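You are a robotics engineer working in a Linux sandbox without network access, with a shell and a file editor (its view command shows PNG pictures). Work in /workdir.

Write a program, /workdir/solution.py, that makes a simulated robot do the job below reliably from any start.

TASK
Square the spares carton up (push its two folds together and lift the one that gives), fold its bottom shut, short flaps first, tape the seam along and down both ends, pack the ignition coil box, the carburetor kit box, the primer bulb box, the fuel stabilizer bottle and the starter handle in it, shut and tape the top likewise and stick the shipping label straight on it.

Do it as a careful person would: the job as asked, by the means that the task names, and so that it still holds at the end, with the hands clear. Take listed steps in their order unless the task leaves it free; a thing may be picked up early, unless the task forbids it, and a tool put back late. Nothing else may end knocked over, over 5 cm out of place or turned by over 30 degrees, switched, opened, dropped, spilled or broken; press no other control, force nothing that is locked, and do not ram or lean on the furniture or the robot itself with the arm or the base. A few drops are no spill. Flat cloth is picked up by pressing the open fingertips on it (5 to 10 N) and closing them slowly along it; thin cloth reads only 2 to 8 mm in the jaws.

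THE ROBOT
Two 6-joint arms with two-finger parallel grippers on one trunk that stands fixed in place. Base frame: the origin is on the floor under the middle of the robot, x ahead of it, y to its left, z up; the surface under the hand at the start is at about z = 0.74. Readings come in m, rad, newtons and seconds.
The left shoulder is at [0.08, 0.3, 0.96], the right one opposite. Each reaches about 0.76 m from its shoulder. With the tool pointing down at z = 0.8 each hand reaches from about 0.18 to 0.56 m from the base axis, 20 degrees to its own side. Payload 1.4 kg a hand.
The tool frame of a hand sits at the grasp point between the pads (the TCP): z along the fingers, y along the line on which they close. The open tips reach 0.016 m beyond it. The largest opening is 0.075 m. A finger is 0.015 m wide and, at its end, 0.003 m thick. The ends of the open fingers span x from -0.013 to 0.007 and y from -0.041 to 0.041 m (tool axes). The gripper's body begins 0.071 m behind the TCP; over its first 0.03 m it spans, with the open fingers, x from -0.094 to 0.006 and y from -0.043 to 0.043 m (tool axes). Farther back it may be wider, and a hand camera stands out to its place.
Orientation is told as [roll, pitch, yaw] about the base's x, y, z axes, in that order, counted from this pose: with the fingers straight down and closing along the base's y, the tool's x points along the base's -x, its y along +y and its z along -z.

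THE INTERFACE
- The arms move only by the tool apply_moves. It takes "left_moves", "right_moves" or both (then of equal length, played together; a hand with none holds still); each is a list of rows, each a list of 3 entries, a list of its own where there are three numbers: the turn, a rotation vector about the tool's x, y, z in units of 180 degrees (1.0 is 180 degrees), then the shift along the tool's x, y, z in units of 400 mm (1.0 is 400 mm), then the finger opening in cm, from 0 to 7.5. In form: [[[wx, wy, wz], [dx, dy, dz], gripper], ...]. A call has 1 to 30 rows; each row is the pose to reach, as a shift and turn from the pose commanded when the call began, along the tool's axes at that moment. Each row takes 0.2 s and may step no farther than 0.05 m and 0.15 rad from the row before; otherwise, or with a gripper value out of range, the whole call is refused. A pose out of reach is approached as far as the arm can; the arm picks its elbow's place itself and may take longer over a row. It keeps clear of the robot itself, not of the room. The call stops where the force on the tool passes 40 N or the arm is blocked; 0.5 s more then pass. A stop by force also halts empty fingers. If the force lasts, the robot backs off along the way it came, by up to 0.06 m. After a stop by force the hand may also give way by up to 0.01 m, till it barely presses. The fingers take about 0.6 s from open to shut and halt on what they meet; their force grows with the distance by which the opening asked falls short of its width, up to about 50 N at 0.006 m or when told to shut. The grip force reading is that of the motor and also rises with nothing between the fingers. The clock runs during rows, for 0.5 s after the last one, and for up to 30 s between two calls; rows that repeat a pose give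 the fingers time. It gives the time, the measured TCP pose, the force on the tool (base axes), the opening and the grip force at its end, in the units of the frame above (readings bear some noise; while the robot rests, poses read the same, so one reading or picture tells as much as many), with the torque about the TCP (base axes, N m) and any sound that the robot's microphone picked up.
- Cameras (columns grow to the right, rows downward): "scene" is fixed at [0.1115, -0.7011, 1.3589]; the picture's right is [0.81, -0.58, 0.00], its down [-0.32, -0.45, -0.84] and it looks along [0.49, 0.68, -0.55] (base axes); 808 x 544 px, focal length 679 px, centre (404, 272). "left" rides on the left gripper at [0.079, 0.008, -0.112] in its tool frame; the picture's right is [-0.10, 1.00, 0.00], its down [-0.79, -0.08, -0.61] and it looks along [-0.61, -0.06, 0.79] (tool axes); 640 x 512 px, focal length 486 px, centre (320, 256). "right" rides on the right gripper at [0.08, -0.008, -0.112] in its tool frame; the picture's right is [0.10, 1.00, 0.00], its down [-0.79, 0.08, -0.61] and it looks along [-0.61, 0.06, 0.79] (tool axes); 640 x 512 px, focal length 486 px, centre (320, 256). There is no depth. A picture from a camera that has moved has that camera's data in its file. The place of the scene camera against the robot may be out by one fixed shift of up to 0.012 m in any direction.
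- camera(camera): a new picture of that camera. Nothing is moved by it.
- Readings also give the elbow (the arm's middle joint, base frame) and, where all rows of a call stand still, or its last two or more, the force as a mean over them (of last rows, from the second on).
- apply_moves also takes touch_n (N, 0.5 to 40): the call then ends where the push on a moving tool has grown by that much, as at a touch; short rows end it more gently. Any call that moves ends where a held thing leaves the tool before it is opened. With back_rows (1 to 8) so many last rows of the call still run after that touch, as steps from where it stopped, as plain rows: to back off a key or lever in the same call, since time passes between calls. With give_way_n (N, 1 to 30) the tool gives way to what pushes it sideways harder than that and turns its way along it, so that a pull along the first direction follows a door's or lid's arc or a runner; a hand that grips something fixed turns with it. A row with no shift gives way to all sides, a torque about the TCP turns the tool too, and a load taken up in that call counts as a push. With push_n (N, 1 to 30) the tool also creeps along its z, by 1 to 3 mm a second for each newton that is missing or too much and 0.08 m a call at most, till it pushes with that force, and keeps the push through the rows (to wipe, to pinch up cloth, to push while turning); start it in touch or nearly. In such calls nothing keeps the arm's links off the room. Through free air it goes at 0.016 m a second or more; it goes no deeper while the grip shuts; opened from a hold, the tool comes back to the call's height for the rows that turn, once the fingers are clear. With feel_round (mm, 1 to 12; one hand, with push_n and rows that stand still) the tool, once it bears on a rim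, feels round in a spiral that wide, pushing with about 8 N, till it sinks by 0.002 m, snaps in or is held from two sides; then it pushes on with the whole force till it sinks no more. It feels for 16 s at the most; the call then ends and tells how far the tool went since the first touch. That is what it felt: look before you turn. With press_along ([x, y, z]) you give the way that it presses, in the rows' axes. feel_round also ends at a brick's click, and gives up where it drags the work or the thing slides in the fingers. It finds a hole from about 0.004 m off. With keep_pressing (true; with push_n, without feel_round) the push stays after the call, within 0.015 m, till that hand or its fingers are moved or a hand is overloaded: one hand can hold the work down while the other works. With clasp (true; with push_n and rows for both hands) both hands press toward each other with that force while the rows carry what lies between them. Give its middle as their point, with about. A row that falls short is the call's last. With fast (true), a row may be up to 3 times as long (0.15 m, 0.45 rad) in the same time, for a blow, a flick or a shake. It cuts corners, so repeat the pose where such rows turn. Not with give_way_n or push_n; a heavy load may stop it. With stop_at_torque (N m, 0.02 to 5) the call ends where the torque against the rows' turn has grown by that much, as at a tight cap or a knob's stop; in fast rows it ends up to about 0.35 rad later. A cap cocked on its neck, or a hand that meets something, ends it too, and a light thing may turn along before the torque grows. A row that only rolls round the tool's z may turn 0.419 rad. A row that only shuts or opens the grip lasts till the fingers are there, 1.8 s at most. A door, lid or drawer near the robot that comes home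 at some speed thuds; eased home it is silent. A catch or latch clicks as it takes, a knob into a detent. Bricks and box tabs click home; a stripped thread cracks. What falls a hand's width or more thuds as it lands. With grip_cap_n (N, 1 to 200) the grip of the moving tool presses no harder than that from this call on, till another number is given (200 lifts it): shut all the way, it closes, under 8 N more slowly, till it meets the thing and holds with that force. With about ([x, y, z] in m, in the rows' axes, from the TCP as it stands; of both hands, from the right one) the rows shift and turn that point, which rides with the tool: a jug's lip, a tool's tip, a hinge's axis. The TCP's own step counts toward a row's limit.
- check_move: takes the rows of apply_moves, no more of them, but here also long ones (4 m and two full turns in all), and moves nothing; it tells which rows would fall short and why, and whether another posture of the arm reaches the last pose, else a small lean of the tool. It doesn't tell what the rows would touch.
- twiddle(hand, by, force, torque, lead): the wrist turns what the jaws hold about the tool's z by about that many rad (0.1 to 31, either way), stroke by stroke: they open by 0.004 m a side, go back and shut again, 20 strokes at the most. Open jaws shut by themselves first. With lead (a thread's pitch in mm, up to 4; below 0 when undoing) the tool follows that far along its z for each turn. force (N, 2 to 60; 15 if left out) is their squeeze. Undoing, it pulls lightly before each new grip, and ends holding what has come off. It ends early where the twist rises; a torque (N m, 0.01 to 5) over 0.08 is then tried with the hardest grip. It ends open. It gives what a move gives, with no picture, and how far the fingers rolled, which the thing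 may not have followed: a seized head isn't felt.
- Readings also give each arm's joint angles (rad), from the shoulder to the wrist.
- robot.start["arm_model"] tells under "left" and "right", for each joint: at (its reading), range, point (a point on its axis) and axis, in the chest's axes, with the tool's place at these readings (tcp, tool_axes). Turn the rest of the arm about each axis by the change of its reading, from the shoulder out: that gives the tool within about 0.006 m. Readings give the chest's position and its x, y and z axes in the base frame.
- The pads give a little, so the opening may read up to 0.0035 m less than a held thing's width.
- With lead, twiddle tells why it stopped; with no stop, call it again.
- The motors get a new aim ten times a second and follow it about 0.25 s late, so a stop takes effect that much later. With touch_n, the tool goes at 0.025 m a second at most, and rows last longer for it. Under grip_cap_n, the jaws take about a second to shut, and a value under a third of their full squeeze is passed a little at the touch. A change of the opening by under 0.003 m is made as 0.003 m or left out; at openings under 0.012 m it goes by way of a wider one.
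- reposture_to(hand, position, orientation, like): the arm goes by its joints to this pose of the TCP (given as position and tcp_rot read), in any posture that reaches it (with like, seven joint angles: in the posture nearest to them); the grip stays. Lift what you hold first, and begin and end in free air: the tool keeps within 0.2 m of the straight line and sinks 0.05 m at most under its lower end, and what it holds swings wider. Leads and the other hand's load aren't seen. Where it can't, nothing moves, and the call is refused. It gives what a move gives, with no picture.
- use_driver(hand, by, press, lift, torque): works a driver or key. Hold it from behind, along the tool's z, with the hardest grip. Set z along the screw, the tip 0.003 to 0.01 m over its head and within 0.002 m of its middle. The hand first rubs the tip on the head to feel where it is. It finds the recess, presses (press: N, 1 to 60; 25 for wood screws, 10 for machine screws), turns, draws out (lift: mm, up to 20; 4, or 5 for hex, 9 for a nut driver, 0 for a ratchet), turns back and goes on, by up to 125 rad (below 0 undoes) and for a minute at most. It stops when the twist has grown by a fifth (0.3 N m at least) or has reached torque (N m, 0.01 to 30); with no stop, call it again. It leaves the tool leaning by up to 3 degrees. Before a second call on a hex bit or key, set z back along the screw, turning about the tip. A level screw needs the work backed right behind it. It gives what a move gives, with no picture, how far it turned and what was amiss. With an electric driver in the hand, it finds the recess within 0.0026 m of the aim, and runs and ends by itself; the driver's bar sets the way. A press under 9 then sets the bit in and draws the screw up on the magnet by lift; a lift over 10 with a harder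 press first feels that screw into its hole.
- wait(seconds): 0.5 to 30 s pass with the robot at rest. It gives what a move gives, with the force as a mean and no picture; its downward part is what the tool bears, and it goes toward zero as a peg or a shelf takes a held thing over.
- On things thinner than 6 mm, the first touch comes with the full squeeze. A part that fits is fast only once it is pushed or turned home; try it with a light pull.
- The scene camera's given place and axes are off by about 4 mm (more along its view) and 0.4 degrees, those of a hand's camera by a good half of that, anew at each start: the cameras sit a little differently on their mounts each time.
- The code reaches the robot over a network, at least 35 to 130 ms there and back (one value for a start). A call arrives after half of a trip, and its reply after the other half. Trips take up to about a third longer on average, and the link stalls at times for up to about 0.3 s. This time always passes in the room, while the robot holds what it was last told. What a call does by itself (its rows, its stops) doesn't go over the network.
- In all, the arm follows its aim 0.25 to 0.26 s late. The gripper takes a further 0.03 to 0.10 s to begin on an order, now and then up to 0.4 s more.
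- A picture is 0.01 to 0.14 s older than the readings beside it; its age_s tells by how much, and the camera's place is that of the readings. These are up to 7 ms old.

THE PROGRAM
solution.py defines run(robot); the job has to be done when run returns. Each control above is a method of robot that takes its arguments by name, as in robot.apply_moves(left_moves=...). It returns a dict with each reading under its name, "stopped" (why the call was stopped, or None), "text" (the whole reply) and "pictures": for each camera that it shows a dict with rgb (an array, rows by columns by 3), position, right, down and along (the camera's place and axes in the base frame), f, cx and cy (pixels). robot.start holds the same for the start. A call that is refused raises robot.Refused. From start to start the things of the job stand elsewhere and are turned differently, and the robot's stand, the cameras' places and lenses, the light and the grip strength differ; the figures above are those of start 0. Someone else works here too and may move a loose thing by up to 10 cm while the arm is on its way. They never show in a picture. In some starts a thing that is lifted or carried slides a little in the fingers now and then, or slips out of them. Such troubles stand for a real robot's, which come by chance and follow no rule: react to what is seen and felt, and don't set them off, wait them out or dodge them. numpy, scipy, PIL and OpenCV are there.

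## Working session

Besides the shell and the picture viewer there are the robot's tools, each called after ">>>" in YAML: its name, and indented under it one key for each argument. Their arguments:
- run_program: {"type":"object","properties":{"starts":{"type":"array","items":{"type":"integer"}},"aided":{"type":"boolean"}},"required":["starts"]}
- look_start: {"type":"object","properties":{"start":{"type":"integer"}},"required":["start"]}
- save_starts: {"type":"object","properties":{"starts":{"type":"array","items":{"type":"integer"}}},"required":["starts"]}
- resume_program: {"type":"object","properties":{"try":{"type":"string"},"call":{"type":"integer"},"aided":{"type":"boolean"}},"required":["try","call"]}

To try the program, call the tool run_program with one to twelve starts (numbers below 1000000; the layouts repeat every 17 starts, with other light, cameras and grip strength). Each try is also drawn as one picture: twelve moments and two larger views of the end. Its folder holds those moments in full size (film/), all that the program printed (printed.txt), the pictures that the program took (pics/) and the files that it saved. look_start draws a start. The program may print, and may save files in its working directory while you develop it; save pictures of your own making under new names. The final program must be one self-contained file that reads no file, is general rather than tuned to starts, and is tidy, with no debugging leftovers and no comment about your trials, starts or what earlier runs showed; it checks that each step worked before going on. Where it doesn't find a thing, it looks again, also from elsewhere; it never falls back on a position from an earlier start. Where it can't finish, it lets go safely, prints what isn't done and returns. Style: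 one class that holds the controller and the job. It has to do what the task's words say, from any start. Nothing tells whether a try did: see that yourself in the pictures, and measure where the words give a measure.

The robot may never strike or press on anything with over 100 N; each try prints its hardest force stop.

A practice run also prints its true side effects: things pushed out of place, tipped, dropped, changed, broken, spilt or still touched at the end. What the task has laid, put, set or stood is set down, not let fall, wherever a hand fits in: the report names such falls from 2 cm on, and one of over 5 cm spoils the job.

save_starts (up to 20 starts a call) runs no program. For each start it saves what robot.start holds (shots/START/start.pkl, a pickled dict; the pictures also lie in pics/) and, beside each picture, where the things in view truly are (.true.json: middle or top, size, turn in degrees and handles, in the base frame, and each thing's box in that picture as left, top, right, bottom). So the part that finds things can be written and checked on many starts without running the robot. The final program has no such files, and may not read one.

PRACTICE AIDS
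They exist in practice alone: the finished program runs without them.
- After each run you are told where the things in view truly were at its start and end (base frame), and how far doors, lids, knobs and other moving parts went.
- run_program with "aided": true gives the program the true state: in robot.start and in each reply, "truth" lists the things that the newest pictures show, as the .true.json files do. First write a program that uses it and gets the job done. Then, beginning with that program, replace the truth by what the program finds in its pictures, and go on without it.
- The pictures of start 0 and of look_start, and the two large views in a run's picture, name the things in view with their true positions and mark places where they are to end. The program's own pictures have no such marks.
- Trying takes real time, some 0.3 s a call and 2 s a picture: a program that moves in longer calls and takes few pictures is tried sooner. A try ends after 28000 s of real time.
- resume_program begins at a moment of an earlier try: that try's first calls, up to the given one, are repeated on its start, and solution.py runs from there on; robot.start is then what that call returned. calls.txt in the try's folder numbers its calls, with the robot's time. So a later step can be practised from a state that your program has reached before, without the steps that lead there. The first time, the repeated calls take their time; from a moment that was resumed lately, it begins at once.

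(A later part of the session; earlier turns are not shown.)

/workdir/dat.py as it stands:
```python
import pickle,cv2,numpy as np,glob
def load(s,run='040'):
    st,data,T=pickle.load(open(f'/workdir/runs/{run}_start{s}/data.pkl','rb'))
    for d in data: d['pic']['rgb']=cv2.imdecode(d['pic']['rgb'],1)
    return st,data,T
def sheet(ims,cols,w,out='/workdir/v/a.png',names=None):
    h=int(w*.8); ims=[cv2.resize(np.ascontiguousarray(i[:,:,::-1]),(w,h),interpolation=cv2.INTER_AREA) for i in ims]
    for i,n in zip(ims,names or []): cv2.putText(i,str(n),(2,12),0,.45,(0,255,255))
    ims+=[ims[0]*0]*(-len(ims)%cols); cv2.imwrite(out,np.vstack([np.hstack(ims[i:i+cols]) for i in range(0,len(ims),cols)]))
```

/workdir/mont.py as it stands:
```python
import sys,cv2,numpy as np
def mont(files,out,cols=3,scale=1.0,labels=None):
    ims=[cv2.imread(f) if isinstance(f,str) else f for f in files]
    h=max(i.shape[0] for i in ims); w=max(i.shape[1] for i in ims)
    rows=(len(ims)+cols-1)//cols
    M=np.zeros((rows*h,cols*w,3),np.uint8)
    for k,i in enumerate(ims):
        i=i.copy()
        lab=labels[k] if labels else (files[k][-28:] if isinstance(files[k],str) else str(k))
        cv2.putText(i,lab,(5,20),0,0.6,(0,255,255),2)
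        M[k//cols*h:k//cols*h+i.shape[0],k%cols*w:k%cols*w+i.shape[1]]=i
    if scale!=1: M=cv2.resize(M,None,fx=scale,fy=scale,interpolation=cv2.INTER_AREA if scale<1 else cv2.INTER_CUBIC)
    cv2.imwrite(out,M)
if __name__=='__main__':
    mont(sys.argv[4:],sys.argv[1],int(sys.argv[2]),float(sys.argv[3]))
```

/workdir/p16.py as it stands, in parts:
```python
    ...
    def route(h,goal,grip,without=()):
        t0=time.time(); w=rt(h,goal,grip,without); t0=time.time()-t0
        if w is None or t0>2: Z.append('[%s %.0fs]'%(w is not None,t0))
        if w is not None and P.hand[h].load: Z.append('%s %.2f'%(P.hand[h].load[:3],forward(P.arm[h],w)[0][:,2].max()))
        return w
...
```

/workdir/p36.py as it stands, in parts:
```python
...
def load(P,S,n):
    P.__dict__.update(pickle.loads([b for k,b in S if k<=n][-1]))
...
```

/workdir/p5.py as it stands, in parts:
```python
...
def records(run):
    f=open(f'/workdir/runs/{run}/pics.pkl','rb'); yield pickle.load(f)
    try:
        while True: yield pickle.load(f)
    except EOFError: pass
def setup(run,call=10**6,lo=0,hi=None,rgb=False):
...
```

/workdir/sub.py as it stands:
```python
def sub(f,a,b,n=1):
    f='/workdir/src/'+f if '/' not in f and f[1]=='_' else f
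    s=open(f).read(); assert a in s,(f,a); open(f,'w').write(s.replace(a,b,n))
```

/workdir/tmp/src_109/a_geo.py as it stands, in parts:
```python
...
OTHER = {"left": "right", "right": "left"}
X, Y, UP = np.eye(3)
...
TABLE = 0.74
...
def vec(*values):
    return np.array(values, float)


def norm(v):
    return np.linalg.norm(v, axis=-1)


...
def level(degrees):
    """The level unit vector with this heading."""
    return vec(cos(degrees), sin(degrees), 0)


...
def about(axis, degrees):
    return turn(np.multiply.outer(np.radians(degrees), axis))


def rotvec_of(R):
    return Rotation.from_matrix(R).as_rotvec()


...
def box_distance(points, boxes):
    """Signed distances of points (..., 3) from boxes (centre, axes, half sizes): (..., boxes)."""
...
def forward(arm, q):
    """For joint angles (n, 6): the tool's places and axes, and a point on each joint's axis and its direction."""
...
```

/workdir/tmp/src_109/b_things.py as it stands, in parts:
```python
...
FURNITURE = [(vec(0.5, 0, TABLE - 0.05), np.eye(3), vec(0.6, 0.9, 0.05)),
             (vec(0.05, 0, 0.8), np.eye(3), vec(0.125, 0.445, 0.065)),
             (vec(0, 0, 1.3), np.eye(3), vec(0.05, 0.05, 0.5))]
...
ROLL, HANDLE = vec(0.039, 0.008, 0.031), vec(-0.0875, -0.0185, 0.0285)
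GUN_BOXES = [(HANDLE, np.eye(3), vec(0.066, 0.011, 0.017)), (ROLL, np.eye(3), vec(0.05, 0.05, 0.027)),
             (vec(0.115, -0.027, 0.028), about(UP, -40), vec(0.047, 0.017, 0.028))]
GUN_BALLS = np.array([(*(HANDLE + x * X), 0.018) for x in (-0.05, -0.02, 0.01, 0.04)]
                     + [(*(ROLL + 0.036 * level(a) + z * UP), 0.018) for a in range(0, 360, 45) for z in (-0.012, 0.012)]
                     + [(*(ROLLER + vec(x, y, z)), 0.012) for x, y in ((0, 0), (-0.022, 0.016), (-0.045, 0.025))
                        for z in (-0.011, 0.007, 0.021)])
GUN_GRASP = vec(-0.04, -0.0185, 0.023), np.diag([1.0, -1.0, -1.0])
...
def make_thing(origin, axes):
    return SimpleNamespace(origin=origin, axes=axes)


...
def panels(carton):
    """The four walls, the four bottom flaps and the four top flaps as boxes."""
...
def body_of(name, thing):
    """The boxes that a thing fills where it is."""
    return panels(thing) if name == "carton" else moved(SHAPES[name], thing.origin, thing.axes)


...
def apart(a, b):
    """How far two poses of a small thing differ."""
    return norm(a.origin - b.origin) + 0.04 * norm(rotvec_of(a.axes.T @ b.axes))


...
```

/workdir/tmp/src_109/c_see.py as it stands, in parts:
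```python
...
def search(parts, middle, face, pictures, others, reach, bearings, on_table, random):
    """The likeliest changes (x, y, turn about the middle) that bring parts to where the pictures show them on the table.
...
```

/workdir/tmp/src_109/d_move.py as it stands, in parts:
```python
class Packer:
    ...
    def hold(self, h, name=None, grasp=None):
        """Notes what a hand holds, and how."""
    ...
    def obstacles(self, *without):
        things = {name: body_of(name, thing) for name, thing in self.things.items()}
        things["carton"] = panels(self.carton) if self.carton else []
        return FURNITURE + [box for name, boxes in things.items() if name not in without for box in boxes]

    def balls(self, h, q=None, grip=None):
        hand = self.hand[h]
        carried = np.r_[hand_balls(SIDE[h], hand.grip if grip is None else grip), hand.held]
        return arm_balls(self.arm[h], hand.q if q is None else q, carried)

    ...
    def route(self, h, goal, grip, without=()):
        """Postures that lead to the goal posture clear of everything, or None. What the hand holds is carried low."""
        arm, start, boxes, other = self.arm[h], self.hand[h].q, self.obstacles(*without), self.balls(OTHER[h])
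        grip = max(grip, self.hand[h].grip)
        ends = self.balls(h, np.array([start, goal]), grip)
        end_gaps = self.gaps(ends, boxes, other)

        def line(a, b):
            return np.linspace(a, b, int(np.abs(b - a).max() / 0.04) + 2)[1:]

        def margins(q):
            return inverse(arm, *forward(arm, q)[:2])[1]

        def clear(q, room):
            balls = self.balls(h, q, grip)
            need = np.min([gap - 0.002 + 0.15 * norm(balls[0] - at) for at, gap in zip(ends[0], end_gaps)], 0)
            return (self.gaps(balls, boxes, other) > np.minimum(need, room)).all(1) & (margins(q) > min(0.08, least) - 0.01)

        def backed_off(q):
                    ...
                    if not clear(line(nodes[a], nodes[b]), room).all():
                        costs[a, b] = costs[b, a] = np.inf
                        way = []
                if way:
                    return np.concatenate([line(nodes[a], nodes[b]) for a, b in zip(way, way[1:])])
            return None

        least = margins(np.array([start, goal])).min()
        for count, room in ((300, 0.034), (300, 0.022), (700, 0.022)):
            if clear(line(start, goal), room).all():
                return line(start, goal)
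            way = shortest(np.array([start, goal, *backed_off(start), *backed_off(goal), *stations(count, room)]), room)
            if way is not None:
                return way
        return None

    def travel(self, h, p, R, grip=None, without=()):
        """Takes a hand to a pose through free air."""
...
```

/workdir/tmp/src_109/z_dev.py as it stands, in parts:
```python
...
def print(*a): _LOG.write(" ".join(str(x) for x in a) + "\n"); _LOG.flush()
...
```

```bash
cd /workdir; cat p16.py fake.py b2.sh; head -30 p59.py; ls -d runs/*start{15,32,49,66,83,100,117,134,151} 2>/dev/null | tr '\n' ' '; grep -n "def arm_balls" -B22 -A18 src/a_geo.py src/b_things.py | cut -d- -f3- | cut -c1-150
```

```text
# offline: whole job on the kinematic stand-in from the surveyed state, with ideal seeing
from plot import *
import p5,fake
for s in map(int,sys.argv[1:]):
    P=layout(s); P.table=pickle.load(open(f'tmp/table{s}.pkl','rb')); log=[]; p5.print=lambda *a:log.append(' '.join(map(str,a))); t=time.time()
    F=fake.Fake(vars(p5),s); P.robot=F; P.reading=F.start; P._fake=True; P.failures=0; P.maybe=[]; P.tints={}
    for h in HANDS: P.arm[h].error=np.zeros(15); P.resync(h)
    p5.FLEX=0*FLEX; p5.STIFFNESS=1e3*STIFFNESS; p5.FRICTION=1e-3*FRICTION
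    def approach(h,name,grasp,grip): P.travel(h,*gripping(P.things[name],grasp),grip); F.r[h+'_width']=WARES[name].width if name in WARES else .0003
    def see_carton():
        for h in HANDS:
            if not P.hand[h].load: P.view(h,P.carton.origin,.44)
        return []
    P.approach=approach; P.see_carton=see_carton
    p5.tape_depth=lambda *a:1.; P.see_label=lambda:"label feeder"; P.see_pinch=P.check_label=P.check_carton=P.settle=P.rep=P.see=P.see_held=P.trace=P.snap=P.photo=P.save=lambda *a,**k:0
    P.felt=lambda h:P.hand[h].push
    sq=P.square
    def square(*a):
        c=P.carton; sq(*a); P.carton=opened(c,87.); return 0
    P.square=square
    import itertools; snd=itertools.cycle(["rip snap"]); P.sounds=lambda:next(snd); F.r['right_grasp_force']=0
    rt=P.route; Z=[]
    def route(h,goal,grip,without=()):
        t0=time.time(); w=rt(h,goal,grip,without); t0=time.time()-t0
        if w is None or t0>2: Z.append('[%s %.0fs]'%(w is not None,t0))
        if w is not None and P.hand[h].load: Z.append('%s %.2f'%(P.hand[h].load[:3],forward(P.arm[h],w)[0][:,2].max()))
        return w
    P.route=route
    P.choose_places(); P.work(P.steps()[1:])
    open(f'tmp/fake{s}.txt','w').write('\n'.join(log))
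    print(s,*Z) if os.environ.get('Z') else 0
    print(s,'t',P.reading['t'],'cpu %.0f'%(time.time()-t),*[l for l in log if l.startswith(('Trouble','Not','    at'))][:5])
"""kinematic stand-in for the robot, to check plans offline"""
import pickle,sys,numpy as np
class Fake:
    class Refused(Exception): pass
    def __init__(s,G,start=3,q=None,truth=None):
        s.G=G; s.start=pickle.load(open(f'/workdir/shots/{start}/start.pkl','rb')); s.r=dict(s.start); s.truth=truth
        s.arm={h:G['make_arm'](s.start['arm_model'][h],np.array(s.start['chest position']),np.array(s.start['chest axes'])) for h in G['HANDS']}
        s.cmd={h:(np.array(s.r[h+'_position']),G['Rotation'].from_euler('xyz',s.r[h+'_tcp_rot']).as_matrix()@G['DOWN']) for h in s.arm}
        for h,c in (q or {}).items(): s.put(h,*c)
        s.start=dict(s.r,truth=truth); s.rows=0
    def put(s,h,p,R):
        G=s.G; s.cmd[h]=(p,R); q,m=G['inverse'](s.arm[h],p,R)
        s.r[h+'_position']=p; s.r[h+'_tcp_rot']=G['Rotation'].from_matrix(R@G['DOWN']).as_euler('xyz'); s.r[h+'_joint angles']=np.insert(q[0],2,0)
    def apply_moves(s,**kw):
        G=s.G
        for h in s.arm:
            if h+'_moves' in kw:
                rows=kw[h+'_moves']; assert len(rows)<=30; p0,R0=s.cmd[h]; n=len(rows)
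                for w,d,g in rows:
                    p,R=p0+R0@np.array(d)*.4,R0@G['turn'](np.array(w)*np.pi)
                    assert np.linalg.norm(p-s.cmd[h][0])<.05 and np.linalg.norm(G['rotvec_of'](R.T@s.cmd[h][1]))<.15
                    s.put(h,p,R)
        return s.wait(.2*n+.5)
    def wait(s,seconds): s.r['t']=round(s.r['t']+seconds,1); return dict(s.r,stopped=None,text='',truth=s.truth)
    def camera(s,camera): return dict(pictures={camera:s.start['pictures'][camera]},truth=s.truth)
#!/bin/bash
cat src/[a-y]_*.py src/z_dev.py "$@" > solution.py; python3 -m py_compile solution.py
"""re-plan the route of one call and give its gaps to the TRUE leaflet, also with the arm's lag"""
import sys,pickle
from p5 import *
run=sys.argv[1]; calls=list(map(int,sys.argv[2:]))
P,_=setup(run,97,lo=10**7)
it=records(run); next(it); tr=[(d['n'],d['truth']['leaflet']) for d in it if 'leaflet' in d['truth']]
f=open(f'runs/{run}/states.pkl','rb'); S=[]
try:
    while True:
        n,b=pickle.load(f)
        if min(calls)-6<=n<=max(calls)+3: S.append((n,b))
except EOFError: pass
for call in calls:
    k=next(i for i,(n,b) in enumerate(S) if n>=call); end=pickle.loads(S[k][1]); pre=pickle.loads(S[k-2][1]); beg=pickle.loads(S[k-1][1])
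    rnd=pre['random']; P.__dict__.update(beg); P.random=rnd
    t=[t for m,t in tr if m<=S[k-1][0]][-1]; boxes=moved([(vec(0,s*0.048,0.133),about(X,-s*70),vec(0.21,0.141,0.003)) for s in (-1,1)],vec(*t['centre'][:2],TABLE),about(UP,t['yaw']))
    way=P.route('right',end['hand']['right'].q,end['hand']['right'].grip)
    same=P.random.bit_generator.state==beg['random'].bit_generator.state
    way=np.r_[[P.hand['right'].q],way]
    c,r=P.balls('right',way,max(end['hand']['right'].grip,beg['hand']['right'].grip)); g=box_distance(c,boxes).min(-1)-r
    places,axes,_,_=forward(P.arm['right'],way)
    steps=np.max([norm(np.diff(places,axis=0))/0.045,np.abs(np.diff(way,axis=0)).max(1)/0.14,norm(rotvec_of(axes[:-1].transpose(0,2,1)@axes[1:]))/0.135],0)
    run_=np.r_[0,np.cumsum(steps+1e-9)]; tt=np.arange(0,run_[-1]+3,.05); q=np.stack([np.interp(tt,run_,j) for j in way.T],1); ql=q.copy()
    for i in range(1,len(q)): ql[i]=ql[i-1]+(q[i]-ql[i-1])*(.01/.2)
    c2,r2=P.balls('right',ql); g2=box_distance(c2,boxes).min(-1)-r2
    i,j=np.unravel_index(g.argmin(),g.shape)
    print(call,S[k-1][0],S[k][0],'same rng',same,'gap %.3f'%g.min(),'lagged %.3f'%g2.min(),'ball',j-len(r),c[i,j].round(3),'len',len(way))
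    if len(calls)==1:
        for i in range(0,len(way),4): print(places[i].round(3),way[i].round(2),g[i].min().round(3),g[i].argmin()-len(r),c[i,g[i].argmin()].round(3))
runs/039_start15 runs/040_start15 runs/070_start15 runs/084_start32 runs/089_start49 runs/089_start66 runs/090_start15 runs/090_start32 runs/090_start49 runs/090_start66 runs/091_start66 runs/092_start66 runs/093_start15 runs/093_start32 runs/093_start49 runs/093_start66 runs/094_start83 runs/101_start100 runs/102_start100 runs/103_start117 runs/103_start134 runs/106_start117 runs/106_start151 runs/107_start151 runs/108_start151     lumps = np.stack([(P[:, 1] + P[:, 2]) / 2, P[:, 2], (P[:, 2] + P[:, 3]) / 2, P[:, 3], P[:, 4], P[:, 5],
                      p + R @ vec(-0.04, 0, -0.08)], 1)
    mass = (vec(2, 2, 3, 3, 4, 5, 6) > np.arange(6)[:, None]) * vec(1, 0.4, 0.6, 0.4, 0.4, 0.4, 0.7)
    lever = mass @ lumps - mass.sum(1)[:, None] * P
    return -9.81 * (A[..., 0] * lever[..., 1] - A[..., 1] * lever[..., 0])


def hand_balls(side, opening):
    """Balls (x, y, z, radius) in the tool's axes that fill the hand; the first four are the fingertips."""
    gap = opening / 200
    balls = [(x, s * (gap + 0.0015), 0.0135, 0.0025) for s in (-1, 1) for x in (-0.006, 0.0)]
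    for z, back, radius in ((0.003, -0.011, 0.003), (-0.008, -0.016, 0.004), (-0.02, -0.03, 0.006),
                            (-0.034, -0.05, 0.008), (-0.048, -0.068, 0.01), (-0.062, -0.086, 0.011)):
        for x in np.linspace(back + radius, 0.006 - radius, int((0.006 - back) / (2.6 * radius)) + 1):
            balls += [(x, s * (gap + radius), z, radius) for s in (-1, 1)]
    balls += [(x, y, -0.086, 0.017) for x in (-0.079, -0.044, -0.009) for y in (-0.029, 0, 0.029)]
    balls += [(-0.044, 0, -0.115, 0.034), (-0.044, 0, -0.15, 0.034)]
    balls += [(0.01, side * 0.004, -0.125, 0.012), (0.035, side * 0.006, -0.125, 0.009),
              (0.058, side * 0.007, -0.124, 0.009), (0.087, side * 0.008, -0.123, 0.021)]
    return np.array(balls)


src/a_geo.py:191:def arm_balls(arm, q, carried):
    """Centres (n, m, 3) and radii (m) of the balls that fill the hand with what it carries, and the arm."""
    p, R, P, A = forward(arm, q)
    upper, fore = P[:, 2] - P[:, 1], P[:, 3] - P[:, 2]
    crank = 0.06 * unit(np.cross(fore, A[:, 1]))
    wrist = p + R @ vec(-0.044, 0, -0.167)
    links = [P[:, 1] + f * upper for f in (0.3, 0.55, 0.8, 1.0)]
    links += [P[:, 2] + f * fore + (1 - f) * crank for f in (0.2, 0.4, 0.6, 0.8, 1.0)]
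    links += [(P[:, 3] + wrist) / 2, wrist + 0.055 * unit(P[:, 4] - wrist)]
    centres = np.concatenate([p[:, None] + carried[:, :3] @ R.transpose(0, 2, 1), np.stack(links, 1)], 1)
    return centres + arm.error[6:9], np.r_[carried[:, 3], 0.04, 0.04, 0.04, 0.048, 0.048, np.full(6, 0.038)]


def tool_turns(step=10, rolls=24):
    """Tool orientations spread evenly over all that point down or about level."""
    count = int(41253 / step ** 2)
    height = 1 - 2 * (np.arange(count) + 0.5) / count
    aims = [frame(level(137.508 * i) * np.sqrt(1 - h * h) + h * UP, X + 0.01 * Y) for i, h in enumerate(height) if h < 0.1]
    return (np.array(aims)[:, None] @ turn(np.outer(np.arange(rolls) * 2 * np.pi / rolls, UP))).reshape(-1, 3, 3)
```

```bash
cd /workdir; cat p5.py | head -50; grep -n "== held\|MARK\|Trouble" runs/106_start117/log.txt | cut -c1-90; grep -n "== held\|Trouble" runs/106_start151/log.txt | cut -c1-90
```

```text
"""offline harness on pics.pkl / states.pkl"""
import glob,sys,time,os,pickle
os.chdir('/workdir')
from dat import sheet
exec(''.join(open(f).read() for f in sorted(glob.glob('/workdir/src/[a-z]_*.py'))))
class Rob:
    rows=0; Refused=Exception
def records(run):
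    f=open(f'/workdir/runs/{run}/pics.pkl','rb'); yield pickle.load(f)
    try:
        while True: yield pickle.load(f)
    except EOFError: pass
def setup(run,call=10**6,lo=0,hi=None,rgb=False):
    it=records(run); r=Rob(); r.start=next(it); os.makedirs('tmp/p',exist_ok=True); os.chdir('tmp/p'); P=Dev(r,state=(run,call)); os.chdir('/workdir'); pics=[]
    P.save=lambda:0
    for d in it:
        if not lo<=d['n']<=(hi or call): continue
        p=SimpleNamespace(**d); im=cv2.imdecode(p.png,1)
        hid=shadow(p,p.cover); hid[410:]|=p.source in HANDS; p.image=develop(im,hid); pics.append(p)
        if rgb: p.rgb=im
        del p.png
    P.place_cameras(pics)
    if run<'072' and pics: P.learn_tints(pics)
    else:
        for p in pics: balance(p,P.tints[p.source])
    return P,pics
def draw(P,p,name,thing,size=None,mag=1):
    im=cv2.resize(p.rgb,None,fx=mag,fy=mag,interpolation=cv2.INTER_CUBIC); U=[]
    for b,c in parts_of(name,thing):
        w,pl,px,nm=outline(p,b,P.obstacles(name,'unknown'))
        if not len(w): continue
        sc=p.focal/max(norm(b[0][0]-p.eye),.15); off,vis=find_edges(p,c,px,nm,max(3,round(.006*sc))); U+=list(px[vis])
        for u,o,v in zip(px,off,vis):
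            if v: cv2.circle(im,tuple((u*mag*16-8).astype(int)),24,(0,255,0) if abs(o)<max(2,.003*sc) else (255,0,255),-1,cv2.LINE_AA,4)
    if len(U)<8: return None
    if size is None: return im
    c=(np.min(U,0)+np.max(U,0))/2*mag; s=int(max(np.ptp(U,axis=0).max()*1.3,size)*mag)
    return cv2.getRectSubPix(im,(int(s*1.25),s),tuple(c))
23:MARK finding the things call 97 t 222.2 cpu 52
119:MARK squaring the carton up call 314 t 587.5 cpu 74
143:Trouble: the short flaps didn't go down
149:Trouble: the carton has been moved
165:Trouble: the short flaps didn't go down
191:MARK folding the bottom's short flaps call 444 t 795.0 cpu 104
213:MARK folding the bottom's long flaps call 478 t 853.5 cpu 109
216:== held #494 at [ 0.42  -0.015  0.864] x -35.7 z [-0. -0. -1.] skew 90 bot [90 94 90 9
252:Trouble: the tape has a gap, or doesn't hold the flaps down
258:== held #572 at [ 0.423 -0.019  0.864] x -35.5 z [ 0.  0. -1.] skew 90 bot [90 94 90 9
299:MARK taping the bottom call 626 t 1144.3 cpu 123
325:MARK standing the carton upright call 686 t 1254.9 cpu 136
370:MARK packing the carburetor kit box call 744 t 1335.9 cpu 140
382:MARK packing the fuel stabilizer bottle call 783 t 1392.5 cpu 143
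394:MARK packing the ignition coil box call 819 t 1450.1 cpu 146
406:MARK packing the primer bulb box call 855 t 1506.1 cpu 149
418:MARK packing the starter handle call 895 t 1562.5 cpu 153
457:MARK folding the top's short flaps call 934 t 1631.5 cpu 165
481:MARK folding the top's long flaps call 969 t 1690.7 cpu 170
484:== held #985 at [ 0.42  -0.015  0.79 ] x -38.7 z [-0.  0.  1.] skew 90 bot [? 89 ? ?] 
526:MARK taping the top call 1045 t 1842.7 cpu 178
556:MARK labelling the carton call 1118 t 1990.3 cpu 186
559:MARK checking the label call 1127 t 2001.8 cpu 187
560:MARK putting the tape gun back call 1127 t 2001.8 cpu 187
34:Trouble: the fuel stabilizer bottle wasn't where it had been
170:Trouble: the carton doesn't open
250:Trouble: the carton has been moved
319:== held #747 at [ 0.42  -0.021  0.864] x -36.2 z [ 0. -0. -1.] skew 89 bot [90 92 90 9
337:Trouble: the tape didn't stick
345:== held #808 at [ 0.42  -0.021  0.864] x -36.1 z [ 0.  0. -1.] skew 89 bot [90 92 90 9
640:== held #1266 at [ 0.421 -0.016  0.79 ] x -39.5 z [-0.  0.  1.] skew 90 bot [? 89 ? ?]
680:Trouble: the tape has a gap, or doesn't hold the flaps down
686:== held #1349 at [ 0.422 -0.016  0.79 ] x -39.6 z [0. 0. 1.] skew 90 bot [? ? ? ?] top
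```

```bash
cd /workdir; cat > p75.py <<'EOF'
"""the gun's outward routes: replanned with the same random state, gaps of a dense gun to the true things; gun tilt at 'touch'"""
import sys,pickle,re
from p5 import *
def dense():
    pts=[ROLL+0.055*level(a)+z*UP for a in range(0,360,15) for z in (-0.027,0,0.027)]
    pts+=[HANDLE+vec(x,y,z) for x in np.linspace(-.066,.066,8) for y in (-.011,.011) for z in (-.017,.017)]
    c,A,h=GUN_BOXES[2]; pts+=[c+A@(h*vec(x,y,z)) for x in (-1,-.5,0,.5,1) for y in (-1,1) for z in (-1,0,1)]
    return np.array(pts)
D=dense()
def states(run,lo,hi):
    f=open(f'runs/{run}/states.pkl','rb'); S=[]
    try:
        while True:
            n,b=pickle.load(f)
            if lo<=n<=hi: S.append((n,b))
    except EOFError: pass
    return S
def lagged(P,way,tau=.2):
    places,axes,_,_=forward(P.arm['right'],way)
    steps=np.max([norm(np.diff(places,axis=0))/0.045,np.abs(np.diff(way,axis=0)).max(1)/0.14,norm(rotvec_of(axes[:-1].transpose(0,2,1)@axes[1:]))/0.135],0)
    run_=np.r_[0,np.cumsum(steps+1e-9)]; at=np.r_[0,np.linspace(0,max(run_[-1]-.4,0),int(run_[-1])+2)[1:],run_[-1]]
    q=np.stack([np.interp(at,run_,j) for j in way.T],1)
    tt=np.arange(0,len(q)+3,.05); q=np.stack([np.interp(tt,np.arange(len(q)),j) for j in q.T],1); ql=q.copy()
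    for i in range(1,len(q)): ql[i]=ql[i-1]+(q[i]-ql[i-1])*(.01/tau)
    return ql
def gun_gaps(P,q,things):
    p,R,_,_=forward(P.arm['right'],q); p=p+P.arm['right'].error[6:9]
    pts=p[:,None]+((D-GUN_GRASP[0])@GUN_GRASP[1])@R.transpose(0,2,1)
    return {n:box_distance(pts,b).min()for n,b in things.items()}
if __name__=='__main__':
  for run in sys.argv[1:]:
    log=open(f'runs/{run}/log.txt').read()
    P,_=setup(run,97,lo=10**7); it=records(run); next(it); recs=[(d['n'],d['truth']) for d in it]
    for m in re.finditer(r'== held #(\d+)',log):
        n0=int(m[1]); n1=int(re.search(r'== touch #(\d+)',log[m.end():])[1]) if '== touch' in log[m.end():] else None
        S=states(run,n0-8,n0+3); k=next(i for i,(n,b) in enumerate(S) if n>n0)
        end,beg,pre=(pickle.loads(S[k-i][1]) for i in range(3))
        P.__dict__.update(beg); P.random=pre['random']
        T={}
        for n,t in recs:
            if n<=n0: T.update(t)
        true={n:body_of(n,make_thing(vec(*T[n]['centre'][:2],TABLE),about(UP,T[n]['yaw']))) for n in ('label feeder','leaflet') if n in T}
        true['plate']=FURNITURE[1:2]; true['carton']=panels(P.carton)
        way=P.route('right',end['hand']['right'].q,0); same=P.random.bit_generator.state==beg['random'].bit_generator.state
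        way=np.r_[[P.hand['right'].q],way]
        tilt=[(t['tape gun']['tilt']) for n,t in recs if n1 and n0<n<=n1 and 'tape gun' in t]
        after=re.search(r'Trouble: [^\n]*|MARK [^\n]*',log[m.end():])[0][:28]
        f=lambda g:' '.join('%s %.0f'%(n[:4],1e3*v) for n,v in g.items())
        print(run,n0,'same',same,'| plan',f(gun_gaps(P,way,true)),'| lag',f(gun_gaps(P,lagged(P,way),true)),'| tilt',tilt[-1:],after)
EOF
python3 p75.py 106_start117 106_start151 103_start117 103_start134 094_start83 089_start66 089_start49 084_start32 2>&1 | tail -40
```

```text
106_start117 494 same True | plan labe 11 leaf 44 plat -3 cart 1 | lag labe 10 leaf 44 plat -3 cart 1 | tilt [] Trouble: the tape has a gap,
106_start117 572 same True | plan labe 7 leaf 22 plat -1 cart 1 | lag labe 7 leaf 18 plat -1 cart 1 | tilt [] MARK taping the bottom call 
106_start117 985 same True | plan labe 10 leaf 24 plat 0 cart 0 | lag labe 10 leaf 24 plat 0 cart 0 | tilt [] MARK taping the top call 104
106_start151 747 same True | plan labe 19 leaf 49 plat -9 cart 2 | lag labe 19 leaf 50 plat -9 cart 2 | tilt [] Trouble: the tape didn't sti
106_start151 808 same True | plan labe 30 leaf 40 plat -9 cart 2 | lag labe 31 leaf 40 plat -9 cart 2 | tilt [] MARK taping the bottom call 
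106_start151 1266 same True | plan labe 12 leaf 31 plat -5 cart 1 | lag labe 12 leaf 31 plat -5 cart 1 | tilt [] Trouble: the tape has a gap,
106_start151 1349 same True | plan labe 19 leaf 39 plat -3 cart -0 | lag labe 19 leaf 39 plat -3 cart -0 | tilt [] MARK taping the top call 141
103_start117 416 same True | plan labe 16 leaf 29 plat -4 cart 1 | lag labe 16 leaf 29 plat -4 cart 2 | tilt [] Trouble: the tape didn't sti
103_start117 466 same True | plan labe 31 leaf 30 plat -6 cart 1 | lag labe 30 leaf 29 plat -6 cart 1 | tilt [] MARK taping the bottom call 
103_start134 418 same True | plan labe 16 leaf 68 plat -10 cart 1 | lag labe 14 leaf 68 plat -10 cart 2 | tilt [] Trouble: the tape has a gap,
103_start134 496 same True | plan labe 14 leaf 50 plat -9 cart 0 | lag labe 13 leaf 50 plat -9 cart 1 | tilt [] MARK taping the bottom call 
103_start134 940 same True | plan labe 17 leaf 45 plat -7 cart 2 | lag labe 16 leaf 45 plat -7 cart 2 | tilt [] MARK taping the top call 100
094_start83 428 same False | plan labe 21 leaf 57 plat -12 cart 1 | lag labe 21 leaf 57 plat -12 cart 2 | tilt [] MARK taping the bottom call 
094_start83 860 same False | plan labe 6 leaf 20 plat -10 cart 1 | lag labe 5 leaf 20 plat -10 cart 2 | tilt [] MARK taping the top call 920
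089_start66 528 same False | plan labe 12 leaf 33 plat -9 cart 1 | lag labe 13 leaf 33 plat -9 cart 1 | tilt [] Trouble: the tape has a gap,
089_start66 612 same False | plan labe 26 leaf 36 plat -14 cart 1 | lag labe 25 leaf 36 plat -14 cart 1 | tilt [] Trouble: the tape has a gap,
089_start66 695 same False | plan labe 14 leaf 31 plat -15 cart 0 | lag labe 12 leaf 30 plat -15 cart 1 | tilt [] MARK taping the bottom call 
089_start66 1166 same False | plan labe 26 leaf 31 plat -16 cart 1 | lag labe 26 leaf 30 plat -16 cart 2 | tilt [] Trouble: the tape has a gap,
089_start66 1253 same False | plan labe 26 leaf 54 plat -16 cart 2 | lag labe 25 leaf 54 plat -16 cart 2 | tilt [] Trouble: the tape has a gap,
089_start66 1346 same False | plan labe 10 leaf 38 plat -22 cart 1 | lag labe 10 leaf 38 plat -22 cart 1 | tilt [] Trouble: the tape has a gap,
089_start66 1439 same False | plan labe 2 leaf 18 plat -26 cart 1 | lag labe 2 leaf 17 plat -26 cart 2 | tilt [] Trouble: the tape has a gap,
089_start66 1528 same False | plan labe 13 leaf 30 plat -24 cart 1 | lag labe 11 leaf 19 plat -24 cart 1 | tilt [] MARK taping the top call 158
089_start49 442 same False | plan labe 18 leaf 48 plat -13 cart 2 | lag labe 18 leaf 47 plat -13 cart 2 | tilt [] MARK taping the bottom call 
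084_start32 447 same False | plan labe 14 leaf 32 plat -10 cart 1 | lag labe 13 leaf 28 plat -10 cart 1 | tilt [] MARK taping the bottom call 
084_start32 941 same False | plan labe 15 leaf 42 plat -13 cart -0 | lag labe 15 leaf 41 plat -13 cart -0 | tilt [] Trouble: the tape didn't sti
```

```bash
cd /workdir; cat > p76.py <<'EOF'
from p75 import *
import p5
run='106_start151'
P,pics=setup(run,97,rgb=True)
it=records(run); next(it); T={}
for d in it:
    if d['n']<=97: T.update(d['truth'])
print(T['tape gun'],T['label feeder'],P.things['tape gun'].origin,P.things['label feeder'].origin)
g=P.things['tape gun']
def px(p,pts):
    v=(np.atleast_2d(pts)-p.eye)@p.axes
    return v[:,:2]/v[:,2:]*p.focal+p.centre, v[:,2]
print(vars(pics[0]).keys())
out=[]
for p in pics:
    u,z=px(p,g.origin)
    if z[0]>0 and 60<u[0,0]<580 and 40<u[0,1]<380:
        im=p.rgb.copy()
        for w in px(p,g.origin+D@g.axes.T)[0]: cv2.circle(im,tuple(w.astype(int)),1,(0,255,0),-1)
        for b in GUN_BALLS:
            w,z=px(p,g.origin+g.axes@b[:3]); cv2.circle(im,tuple(w[0].astype(int)),int(b[3]*p.focal/z[0]),(255,0,255),1)
        c,A,h=FURNITURE[1]
        for s in (-1,1):
            for z in (-1,1):
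                for pts in (c+h*np.c_[np.full(200,s),np.linspace(-1,1,200),np.full(200,z)],c+h*np.c_[np.linspace(-1,1,60),np.full(60,s),np.full(60,z)]):
                    for w,zz in zip(*px(p,pts)):
                        if zz>0.02 and abs(w).max()<2000: cv2.circle(im,tuple(w.astype(int)),1,(0,255,255),-1)
        out.append(im)
print(len(out))
from mont import mont
mont(out[:4],'v/a.png',2,1.0)
EOF
python3 p76.py
```

```text
{'name': 'red tape gun', 'centre': [-0.172, -0.53, 0.769], 'size': [0.307, 0.125, 0.058], 'yaw': 48.0, 'tilt': 0, 'foot_top_z': [0.74, 0.798], 'handles': [[-0.222, -0.611, 0.769]]} {'name': 'label feeder', 'centre': [0.063, -0.55, 0.777], 'size': [0.12, 0.118, 0.075], 'yaw': -157.0, 'tilt': 0, 'foot_top_z': [0.74, 0.815]} [-0.1771 -0.521   0.74  ] [ 0.061  -0.5432  0.74  ]
dict_keys(['n', 't', 'cover', 'truth', 'source', 'focal', 'centre', 'told', 'eye', 'axes', 'image', 'rgb'])
5
```

View /workdir/v/a.png

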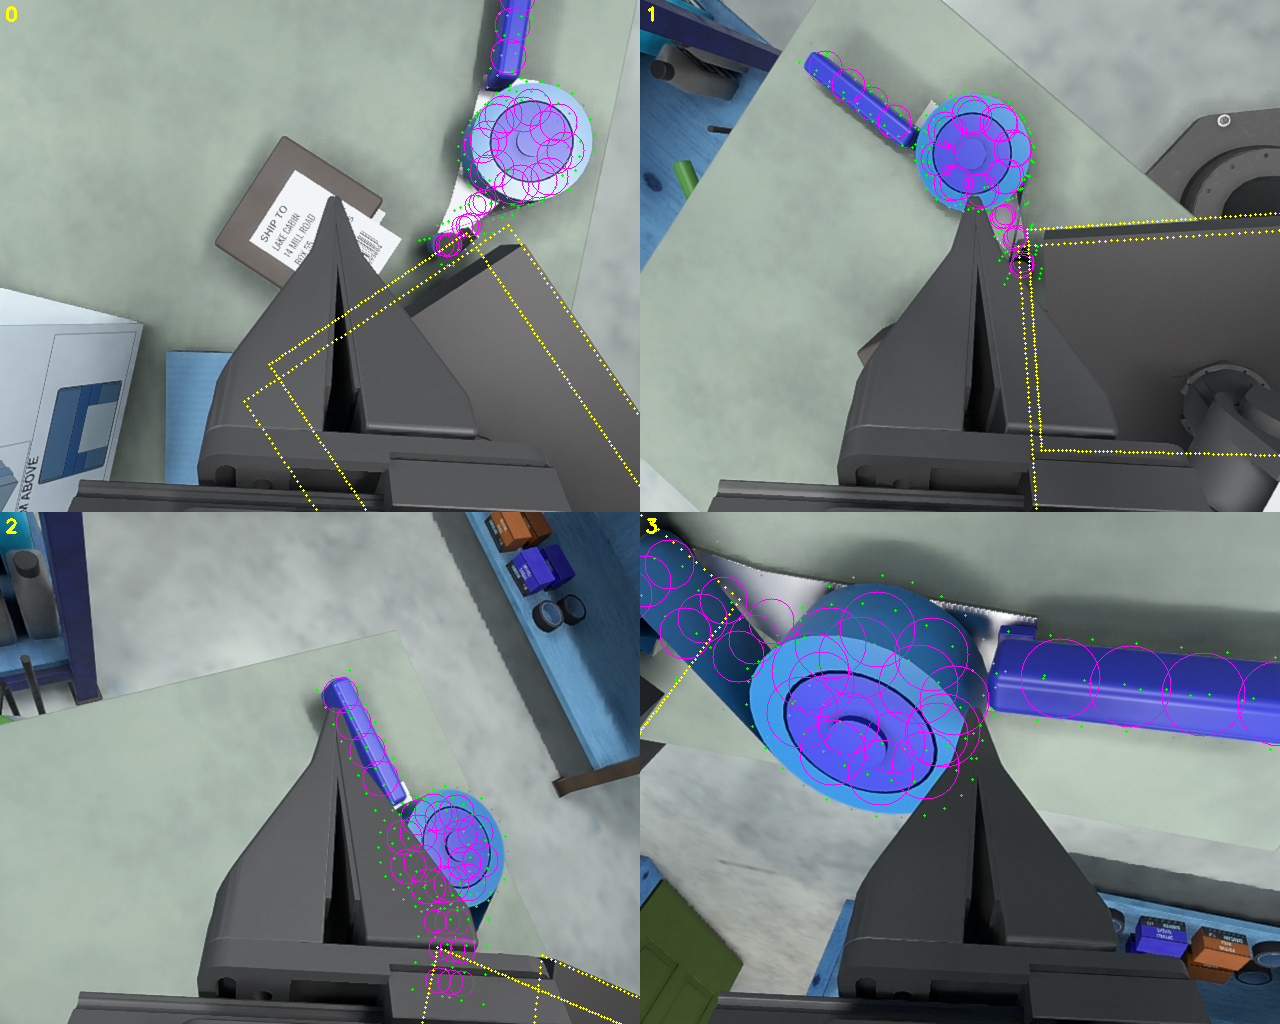

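```bash
cd /workdir; cat > p77.py <<'EOF'
from p75 import *
from mont import mont
out=[]
for run in ('106_start151','106_start104','106_start107'):
    P,pics=setup(run,97,rgb=True); g=P.things['tape gun']
    def px(p,pts):
        v=(np.atleast_2d(pts)-p.eye)@p.axes
        return v[:,:2]/v[:,2:]*p.focal+p.centre, v[:,2]
    k=0
    for p in pics:
        u,z=px(p,g.origin)
        if z[0]>0 and 60<u[0,0]<580 and 40<u[0,1]<300 and k<2 and p.source!='scene':
            k+=1
            xs,ys=np.meshgrid(np.arange(-.17,.18,.0006),np.arange(.09,-.09,-.0006))
            w=px(p,g.origin+np.c_[xs.ravel(),ys.ravel(),np.full(xs.size,.003)]@g.axes.T)[0].reshape(*xs.shape,2).astype('f4')
            im=cv2.remap(p.rgb[:,:,::-1].copy(),w[...,0],w[...,1],1)
            for x in np.arange(-.16,.18,.02):
                for y in np.arange(-.08,.09,.02): cv2.circle(im,(int((x+.17)/.0006),int((.09-y)/.0006)),3 if abs(x)+abs(y)<1e-6 else 1,(0,255,255),-1)
            out.append(im)
mont(out,'v/a.png',3,1.0)
EOF
python3 p77.py
```

```text
(no output)
```

View /workdir/v/a.png

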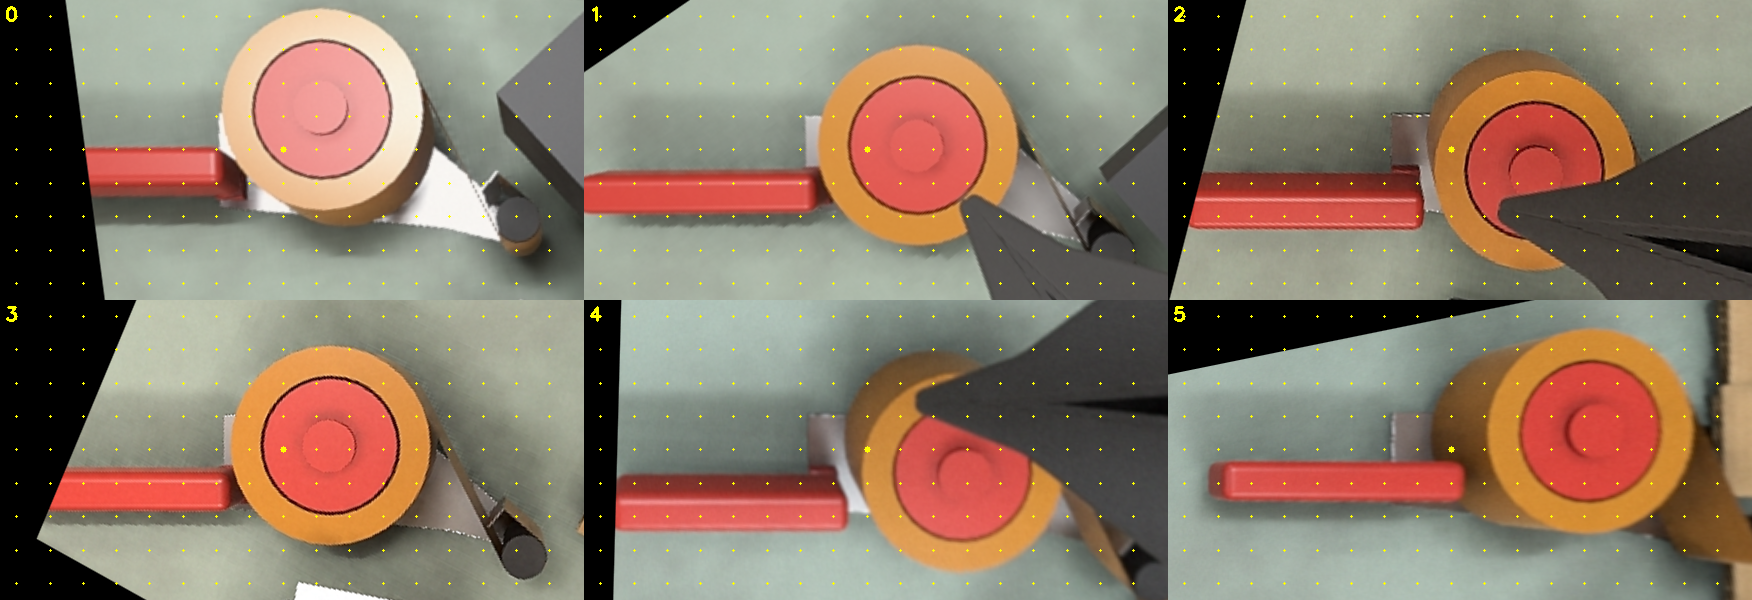

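```bash
cd /workdir; cat sub.py; grep -n "without" src/*.py | cut -c1-170; python3 - <<'EOF'
from sub import sub
sub('src/b_things.py','''                     + [(*(ROLL + 0.036 * level(a) + z * UP), 0.018) for a in range(0, 360, 45) for z in (-0.012, 0.012)]
''','''                     + [(*(ROLL + 0.041 * level(a) + z * UP), 0.015) for a in range(0, 360, 30) for z in (-0.017, 0.015)]
                     + [(x, y, 0.007, 0.009) for x, y in ((-0.03, 0.014), (-0.03, -0.028), (0.087, -0.043), (0.113, -0.045))]
                     + [(*ROLL, 0.03)]
''')
sub('src/d_move.py','''        """Postures that lead to the goal posture clear of everything, or None. What the hand holds is carried low."""
        arm, start, boxes, other = self.arm[h], self.hand[h].q, self.obstacles(*without), self.balls(OTHER[h])
        grip = max(grip, self.hand[h].grip)
        ends = self.balls(h, np.array([start, goal]), grip)
        end_gaps = self.gaps(ends, boxes, other)
''','''        """Postures that lead to the goal posture clear of everything, or None. What the hand holds is carried low.

        Near its ends the way may be as tight as they are: for the loose things and for the rest apart."""
        arm, start, grip = self.arm[h], self.hand[h].q, max(grip, self.hand[h].grip)
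        groups = [(self.obstacles(*without, *self.things), self.balls(OTHER[h])),
                  (self.obstacles(*without, "carton")[len(FURNITURE):],)]
        ends = self.balls(h, np.array([start, goal]), grip)
        end_gaps = np.stack([self.gaps(ends, *group) for group in groups], 1)
''')
sub('src/d_move.py','''            need = np.min([gap - 0.002 + 0.15 * norm(balls[0] - at) for at, gap in zip(ends[0], end_gaps)], 0)
            return (self.gaps(balls, boxes, other) > np.minimum(need, room)).all(1) & (margins(q) > min(0.08, least) - 0.01)
''','''            need = np.min([gap[:, None] - 0.002 + 0.15 * norm(balls[0] - at) for at, gap in zip(ends[0], end_gaps)], 0)
            gaps = np.array([self.gaps(balls, *group) for group in groups])
            return (gaps > np.minimum(need, room)).all((0, 2)) & (margins(q) > min(0.08, least) - 0.01)
''')
sub('src/d_move.py','''        for count, room in ((300, 0.034), (300, 0.022), (700, 0.022)):
''','''        for count, room in [(500, 0.05)] * (self.hand[h].load == "tape gun") + [(300, 0.034), (300, 0.022), (700, 0.022)]:
''')
EOF
cat > p78.py <<'EOF'
from p75 import *
for run in sys.argv[1:]:
    log=open(f'runs/{run}/log.txt').read()
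    P,_=setup(run,97,lo=10**7); it=records(run); next(it); recs=[(d['n'],d['truth']) for d in it]
    for m in list(re.finditer(r'== held #(\d+)',log))[::2]:
        n0=int(m[1]); S=states(run,n0-8,n0+3); k=next(i for i,(n,b) in enumerate(S) if n>n0)
        end,beg=(pickle.loads(S[k-i][1]) for i in range(2)); P.__dict__.update(beg); P.hold('right','tape gun',GUN_GRASP); T={}
        for n,t in recs:
            if n<=n0: T.update(t)
        true={n:body_of(n,make_thing(vec(*T[n]['centre'][:2],TABLE),about(UP,T[n]['yaw']))) for n in ('label feeder','leaflet') if n in T}
        out=[]
        for seed in range(4):
            P.random=np.random.default_rng(seed); t=time.time(); way=P.route('right',end['hand']['right'].q,0); t=time.time()-t
            if way is None: out.append('None %.0fs'%t); continue
            way=np.r_[[P.hand['right'].q],way]; g=gun_gaps(P,lagged(P,way),true)
            out.append('%s z%.2f n%d %.0fs'%('/'.join('%.0f'%(1e3*v) for v in g.values()),forward(P.arm['right'],way)[0][:,2].max(),len(way),t))
        print(run,n0,' | '.join(out))
EOF
python3 p78.py 106_start117 106_start151 103_start134 106_start104 106_start107 106_start87
```

```text
def sub(f,a,b,n=1):
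    f='/workdir/src/'+f if '/' not in f and f[1]=='_' else f
    s=open(f).read(); assert a in s,(f,a); open(f,'w').write(s.replace(a,b,n))
src/d_move.py:200:    def obstacles(self, *without):
src/d_move.py:203:        return FURNITURE + [box for name, boxes in things.items() if name not in without for box in boxes]
src/d_move.py:277:    def route(self, h, goal, grip, without=()):
src/d_move.py:279:        arm, start, boxes, other = self.arm[h], self.hand[h].q, self.obstacles(*without), self.balls(OTHER[h])
src/d_move.py:339:    def travel(self, h, p, R, grip=None, without=()):
src/d_move.py:345:            way = self.route(h, goal[0], grip, without)
src/h_tape.py:68:        The roller goes round the edges without pressing, or it would shoot over them. The tape is heard to rip off
106_start117 494 26/66 z1.39 n97 1s | 23/62 z1.28 n105 1s | 26/53 z1.14 n103 1s | 26/59 z1.11 n120 0s
106_start117 985 25/51 z1.31 n107 1s | 27/65 z1.37 n120 0s | 27/46 z1.09 n129 1s | 27/55 z1.11 n108 0s
106_start151 747 34/65 z1.39 n97 1s | 34/59 z1.27 n94 1s | 34/57 z1.14 n108 1s | 34/44 z1.29 n110 1s
106_start151 1266 32/45 z1.31 n109 1s | 32/61 z1.37 n119 0s | 32/55 z1.09 n111 1s | 32/47 z1.32 n102 1s
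103_start134 418 29/57 z1.39 n97 1s | 31/50 z1.27 n104 1s | 31/55 z1.14 n107 1s | 31/54 z1.11 n120 0s
103_start134 940 28/28 z1.31 n96 1s | 28/58 z1.23 n104 1s | 28/76 z1.14 n114 1s | 28/48 z1.11 n106 1s
106_start104 284 20/69 z1.04 n54 0s | 20/67 z1.06 n64 0s | 20/64 z1.04 n61 0s | 20/67 z1.04 n54 0s
106_start107 304 51/81 z1.06 n55 0s | 51/81 z1.08 n60 0s | 47/75 z1.06 n44 0s | 51/81 z1.09 n45 0s
106_start107 796 46/62 z1.07 n60 0s | 49/70 z1.09 n52 0s | 47/70 z1.09 n58 0s | 49/68 z1.03 n54 0s
106_start87 362 19/71 z1.04 n53 0s | 19/54 z1.06 n62 0s | 19/60 z1.06 n58 0s | 19/69 z1.04 n52 0s
```

```bash
cd /workdir; python3 - <<'EOF'
from sub import sub
sub('src/d_move.py','def route(self, h, goal, grip, without=()):','def route(self, h, goal, grip):')
sub('src/d_move.py','''        groups = [(self.obstacles(*without, *self.things), self.balls(OTHER[h])),
                  (self.obstacles(*without, "carton")[len(FURNITURE):],)]
''','''        groups = [(self.obstacles(*self.things), self.balls(OTHER[h])), (self.obstacles("carton")[len(FURNITURE):],)]
''')
sub('src/d_move.py','def travel(self, h, p, R, grip=None, without=()):','def travel(self, h, p, R, grip=None):')
sub('src/d_move.py','self.route(h, goal[0], grip, without)','self.route(h, goal[0], grip)')
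sub('p16.py','def route(h,goal,grip,without=()):','def route(h,goal,grip):')
sub('p16.py','rt(h,goal,grip,without)','rt(h,goal,grip)')
EOF
grep -n "unknown" src/*.py | cut -c1-170; mv src tmp/src_new; cp -r tmp/src_109 src; python3 p78.py 106_start117 103_start134; rm -r src; mv tmp/src_new src; sed -i 's/\[(500, 0.05)\]/[(1000, 0.05)]/' src/d_move.py; python3 p78.py 106_start117 103_start134
```

```text
src/b_things.py:72:SHAPES["unknown"] = [(vec(0.3, 0, 0.8), np.eye(3), vec(0.8, 0.9, 0.05)), (vec(0.7, 0, 0.8), np.eye(3), vec(0.36, 0.9, 0.2))]
src/d_move.py:73:        """Has the motors aim at the pose that the hand has; a call that is cut short leaves their aim unknown."""
src/e_look.py:57:        hidden = blocked(eyes, eyes + 0.6 * (target - eyes), self.obstacles("unknown"), 1)
src/e_look.py:93:        spread, others = np.array(spread), self.obstacles(name, "unknown")
src/e_look.py:104:        others = self.obstacles(name, "unknown")[1:]
src/e_look.py:195:        self.things, self.carton, self.tints = {"unknown": make_thing(ZERO, np.eye(3))}, None, {}
src/e_look.py:214:        del self.things["unknown"]
106_start117 494 23/55 z1.10 n104 0s | 19/40 z1.26 n94 1s | 14/28 z1.05 n92 0s | 26/59 z1.13 n114 0s
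106_start117 985 25/30 z1.06 n122 0s | 23/30 z1.23 n108 0s | 11/36 z1.05 n93 0s | 9/42 z1.14 n118 1s
103_start134 418 27/57 z1.10 n107 0s | 9/54 z1.34 n101 1s | 9/45 z1.09 n111 0s | 12/33 z1.21 n113 0s
103_start134 940 26/31 z1.06 n122 0s | 21/36 z1.21 n117 1s | 14/47 z1.05 n95 0s | 16/42 z1.14 n106 1s
106_start117 494 26/44 z1.21 n114 1s | 25/55 z1.15 n103 1s | 26/56 z1.17 n133 1s | 26/61 z1.11 n102 1s
106_start117 985 27/47 z1.11 n121 1s | 27/50 z1.11 n108 1s | 27/52 z1.12 n143 1s | 27/63 z1.11 n121 1s
103_start134 418 30/33 z1.21 n106 1s | 30/49 z1.09 n123 1s | 28/57 z1.17 n129 1s | 31/62 z1.11 n114 1s
103_start134 940 28/67 z1.11 n133 1s | 28/54 z1.11 n111 1s | 27/60 z1.13 n142 1s | 28/66 z1.11 n129 1s
```

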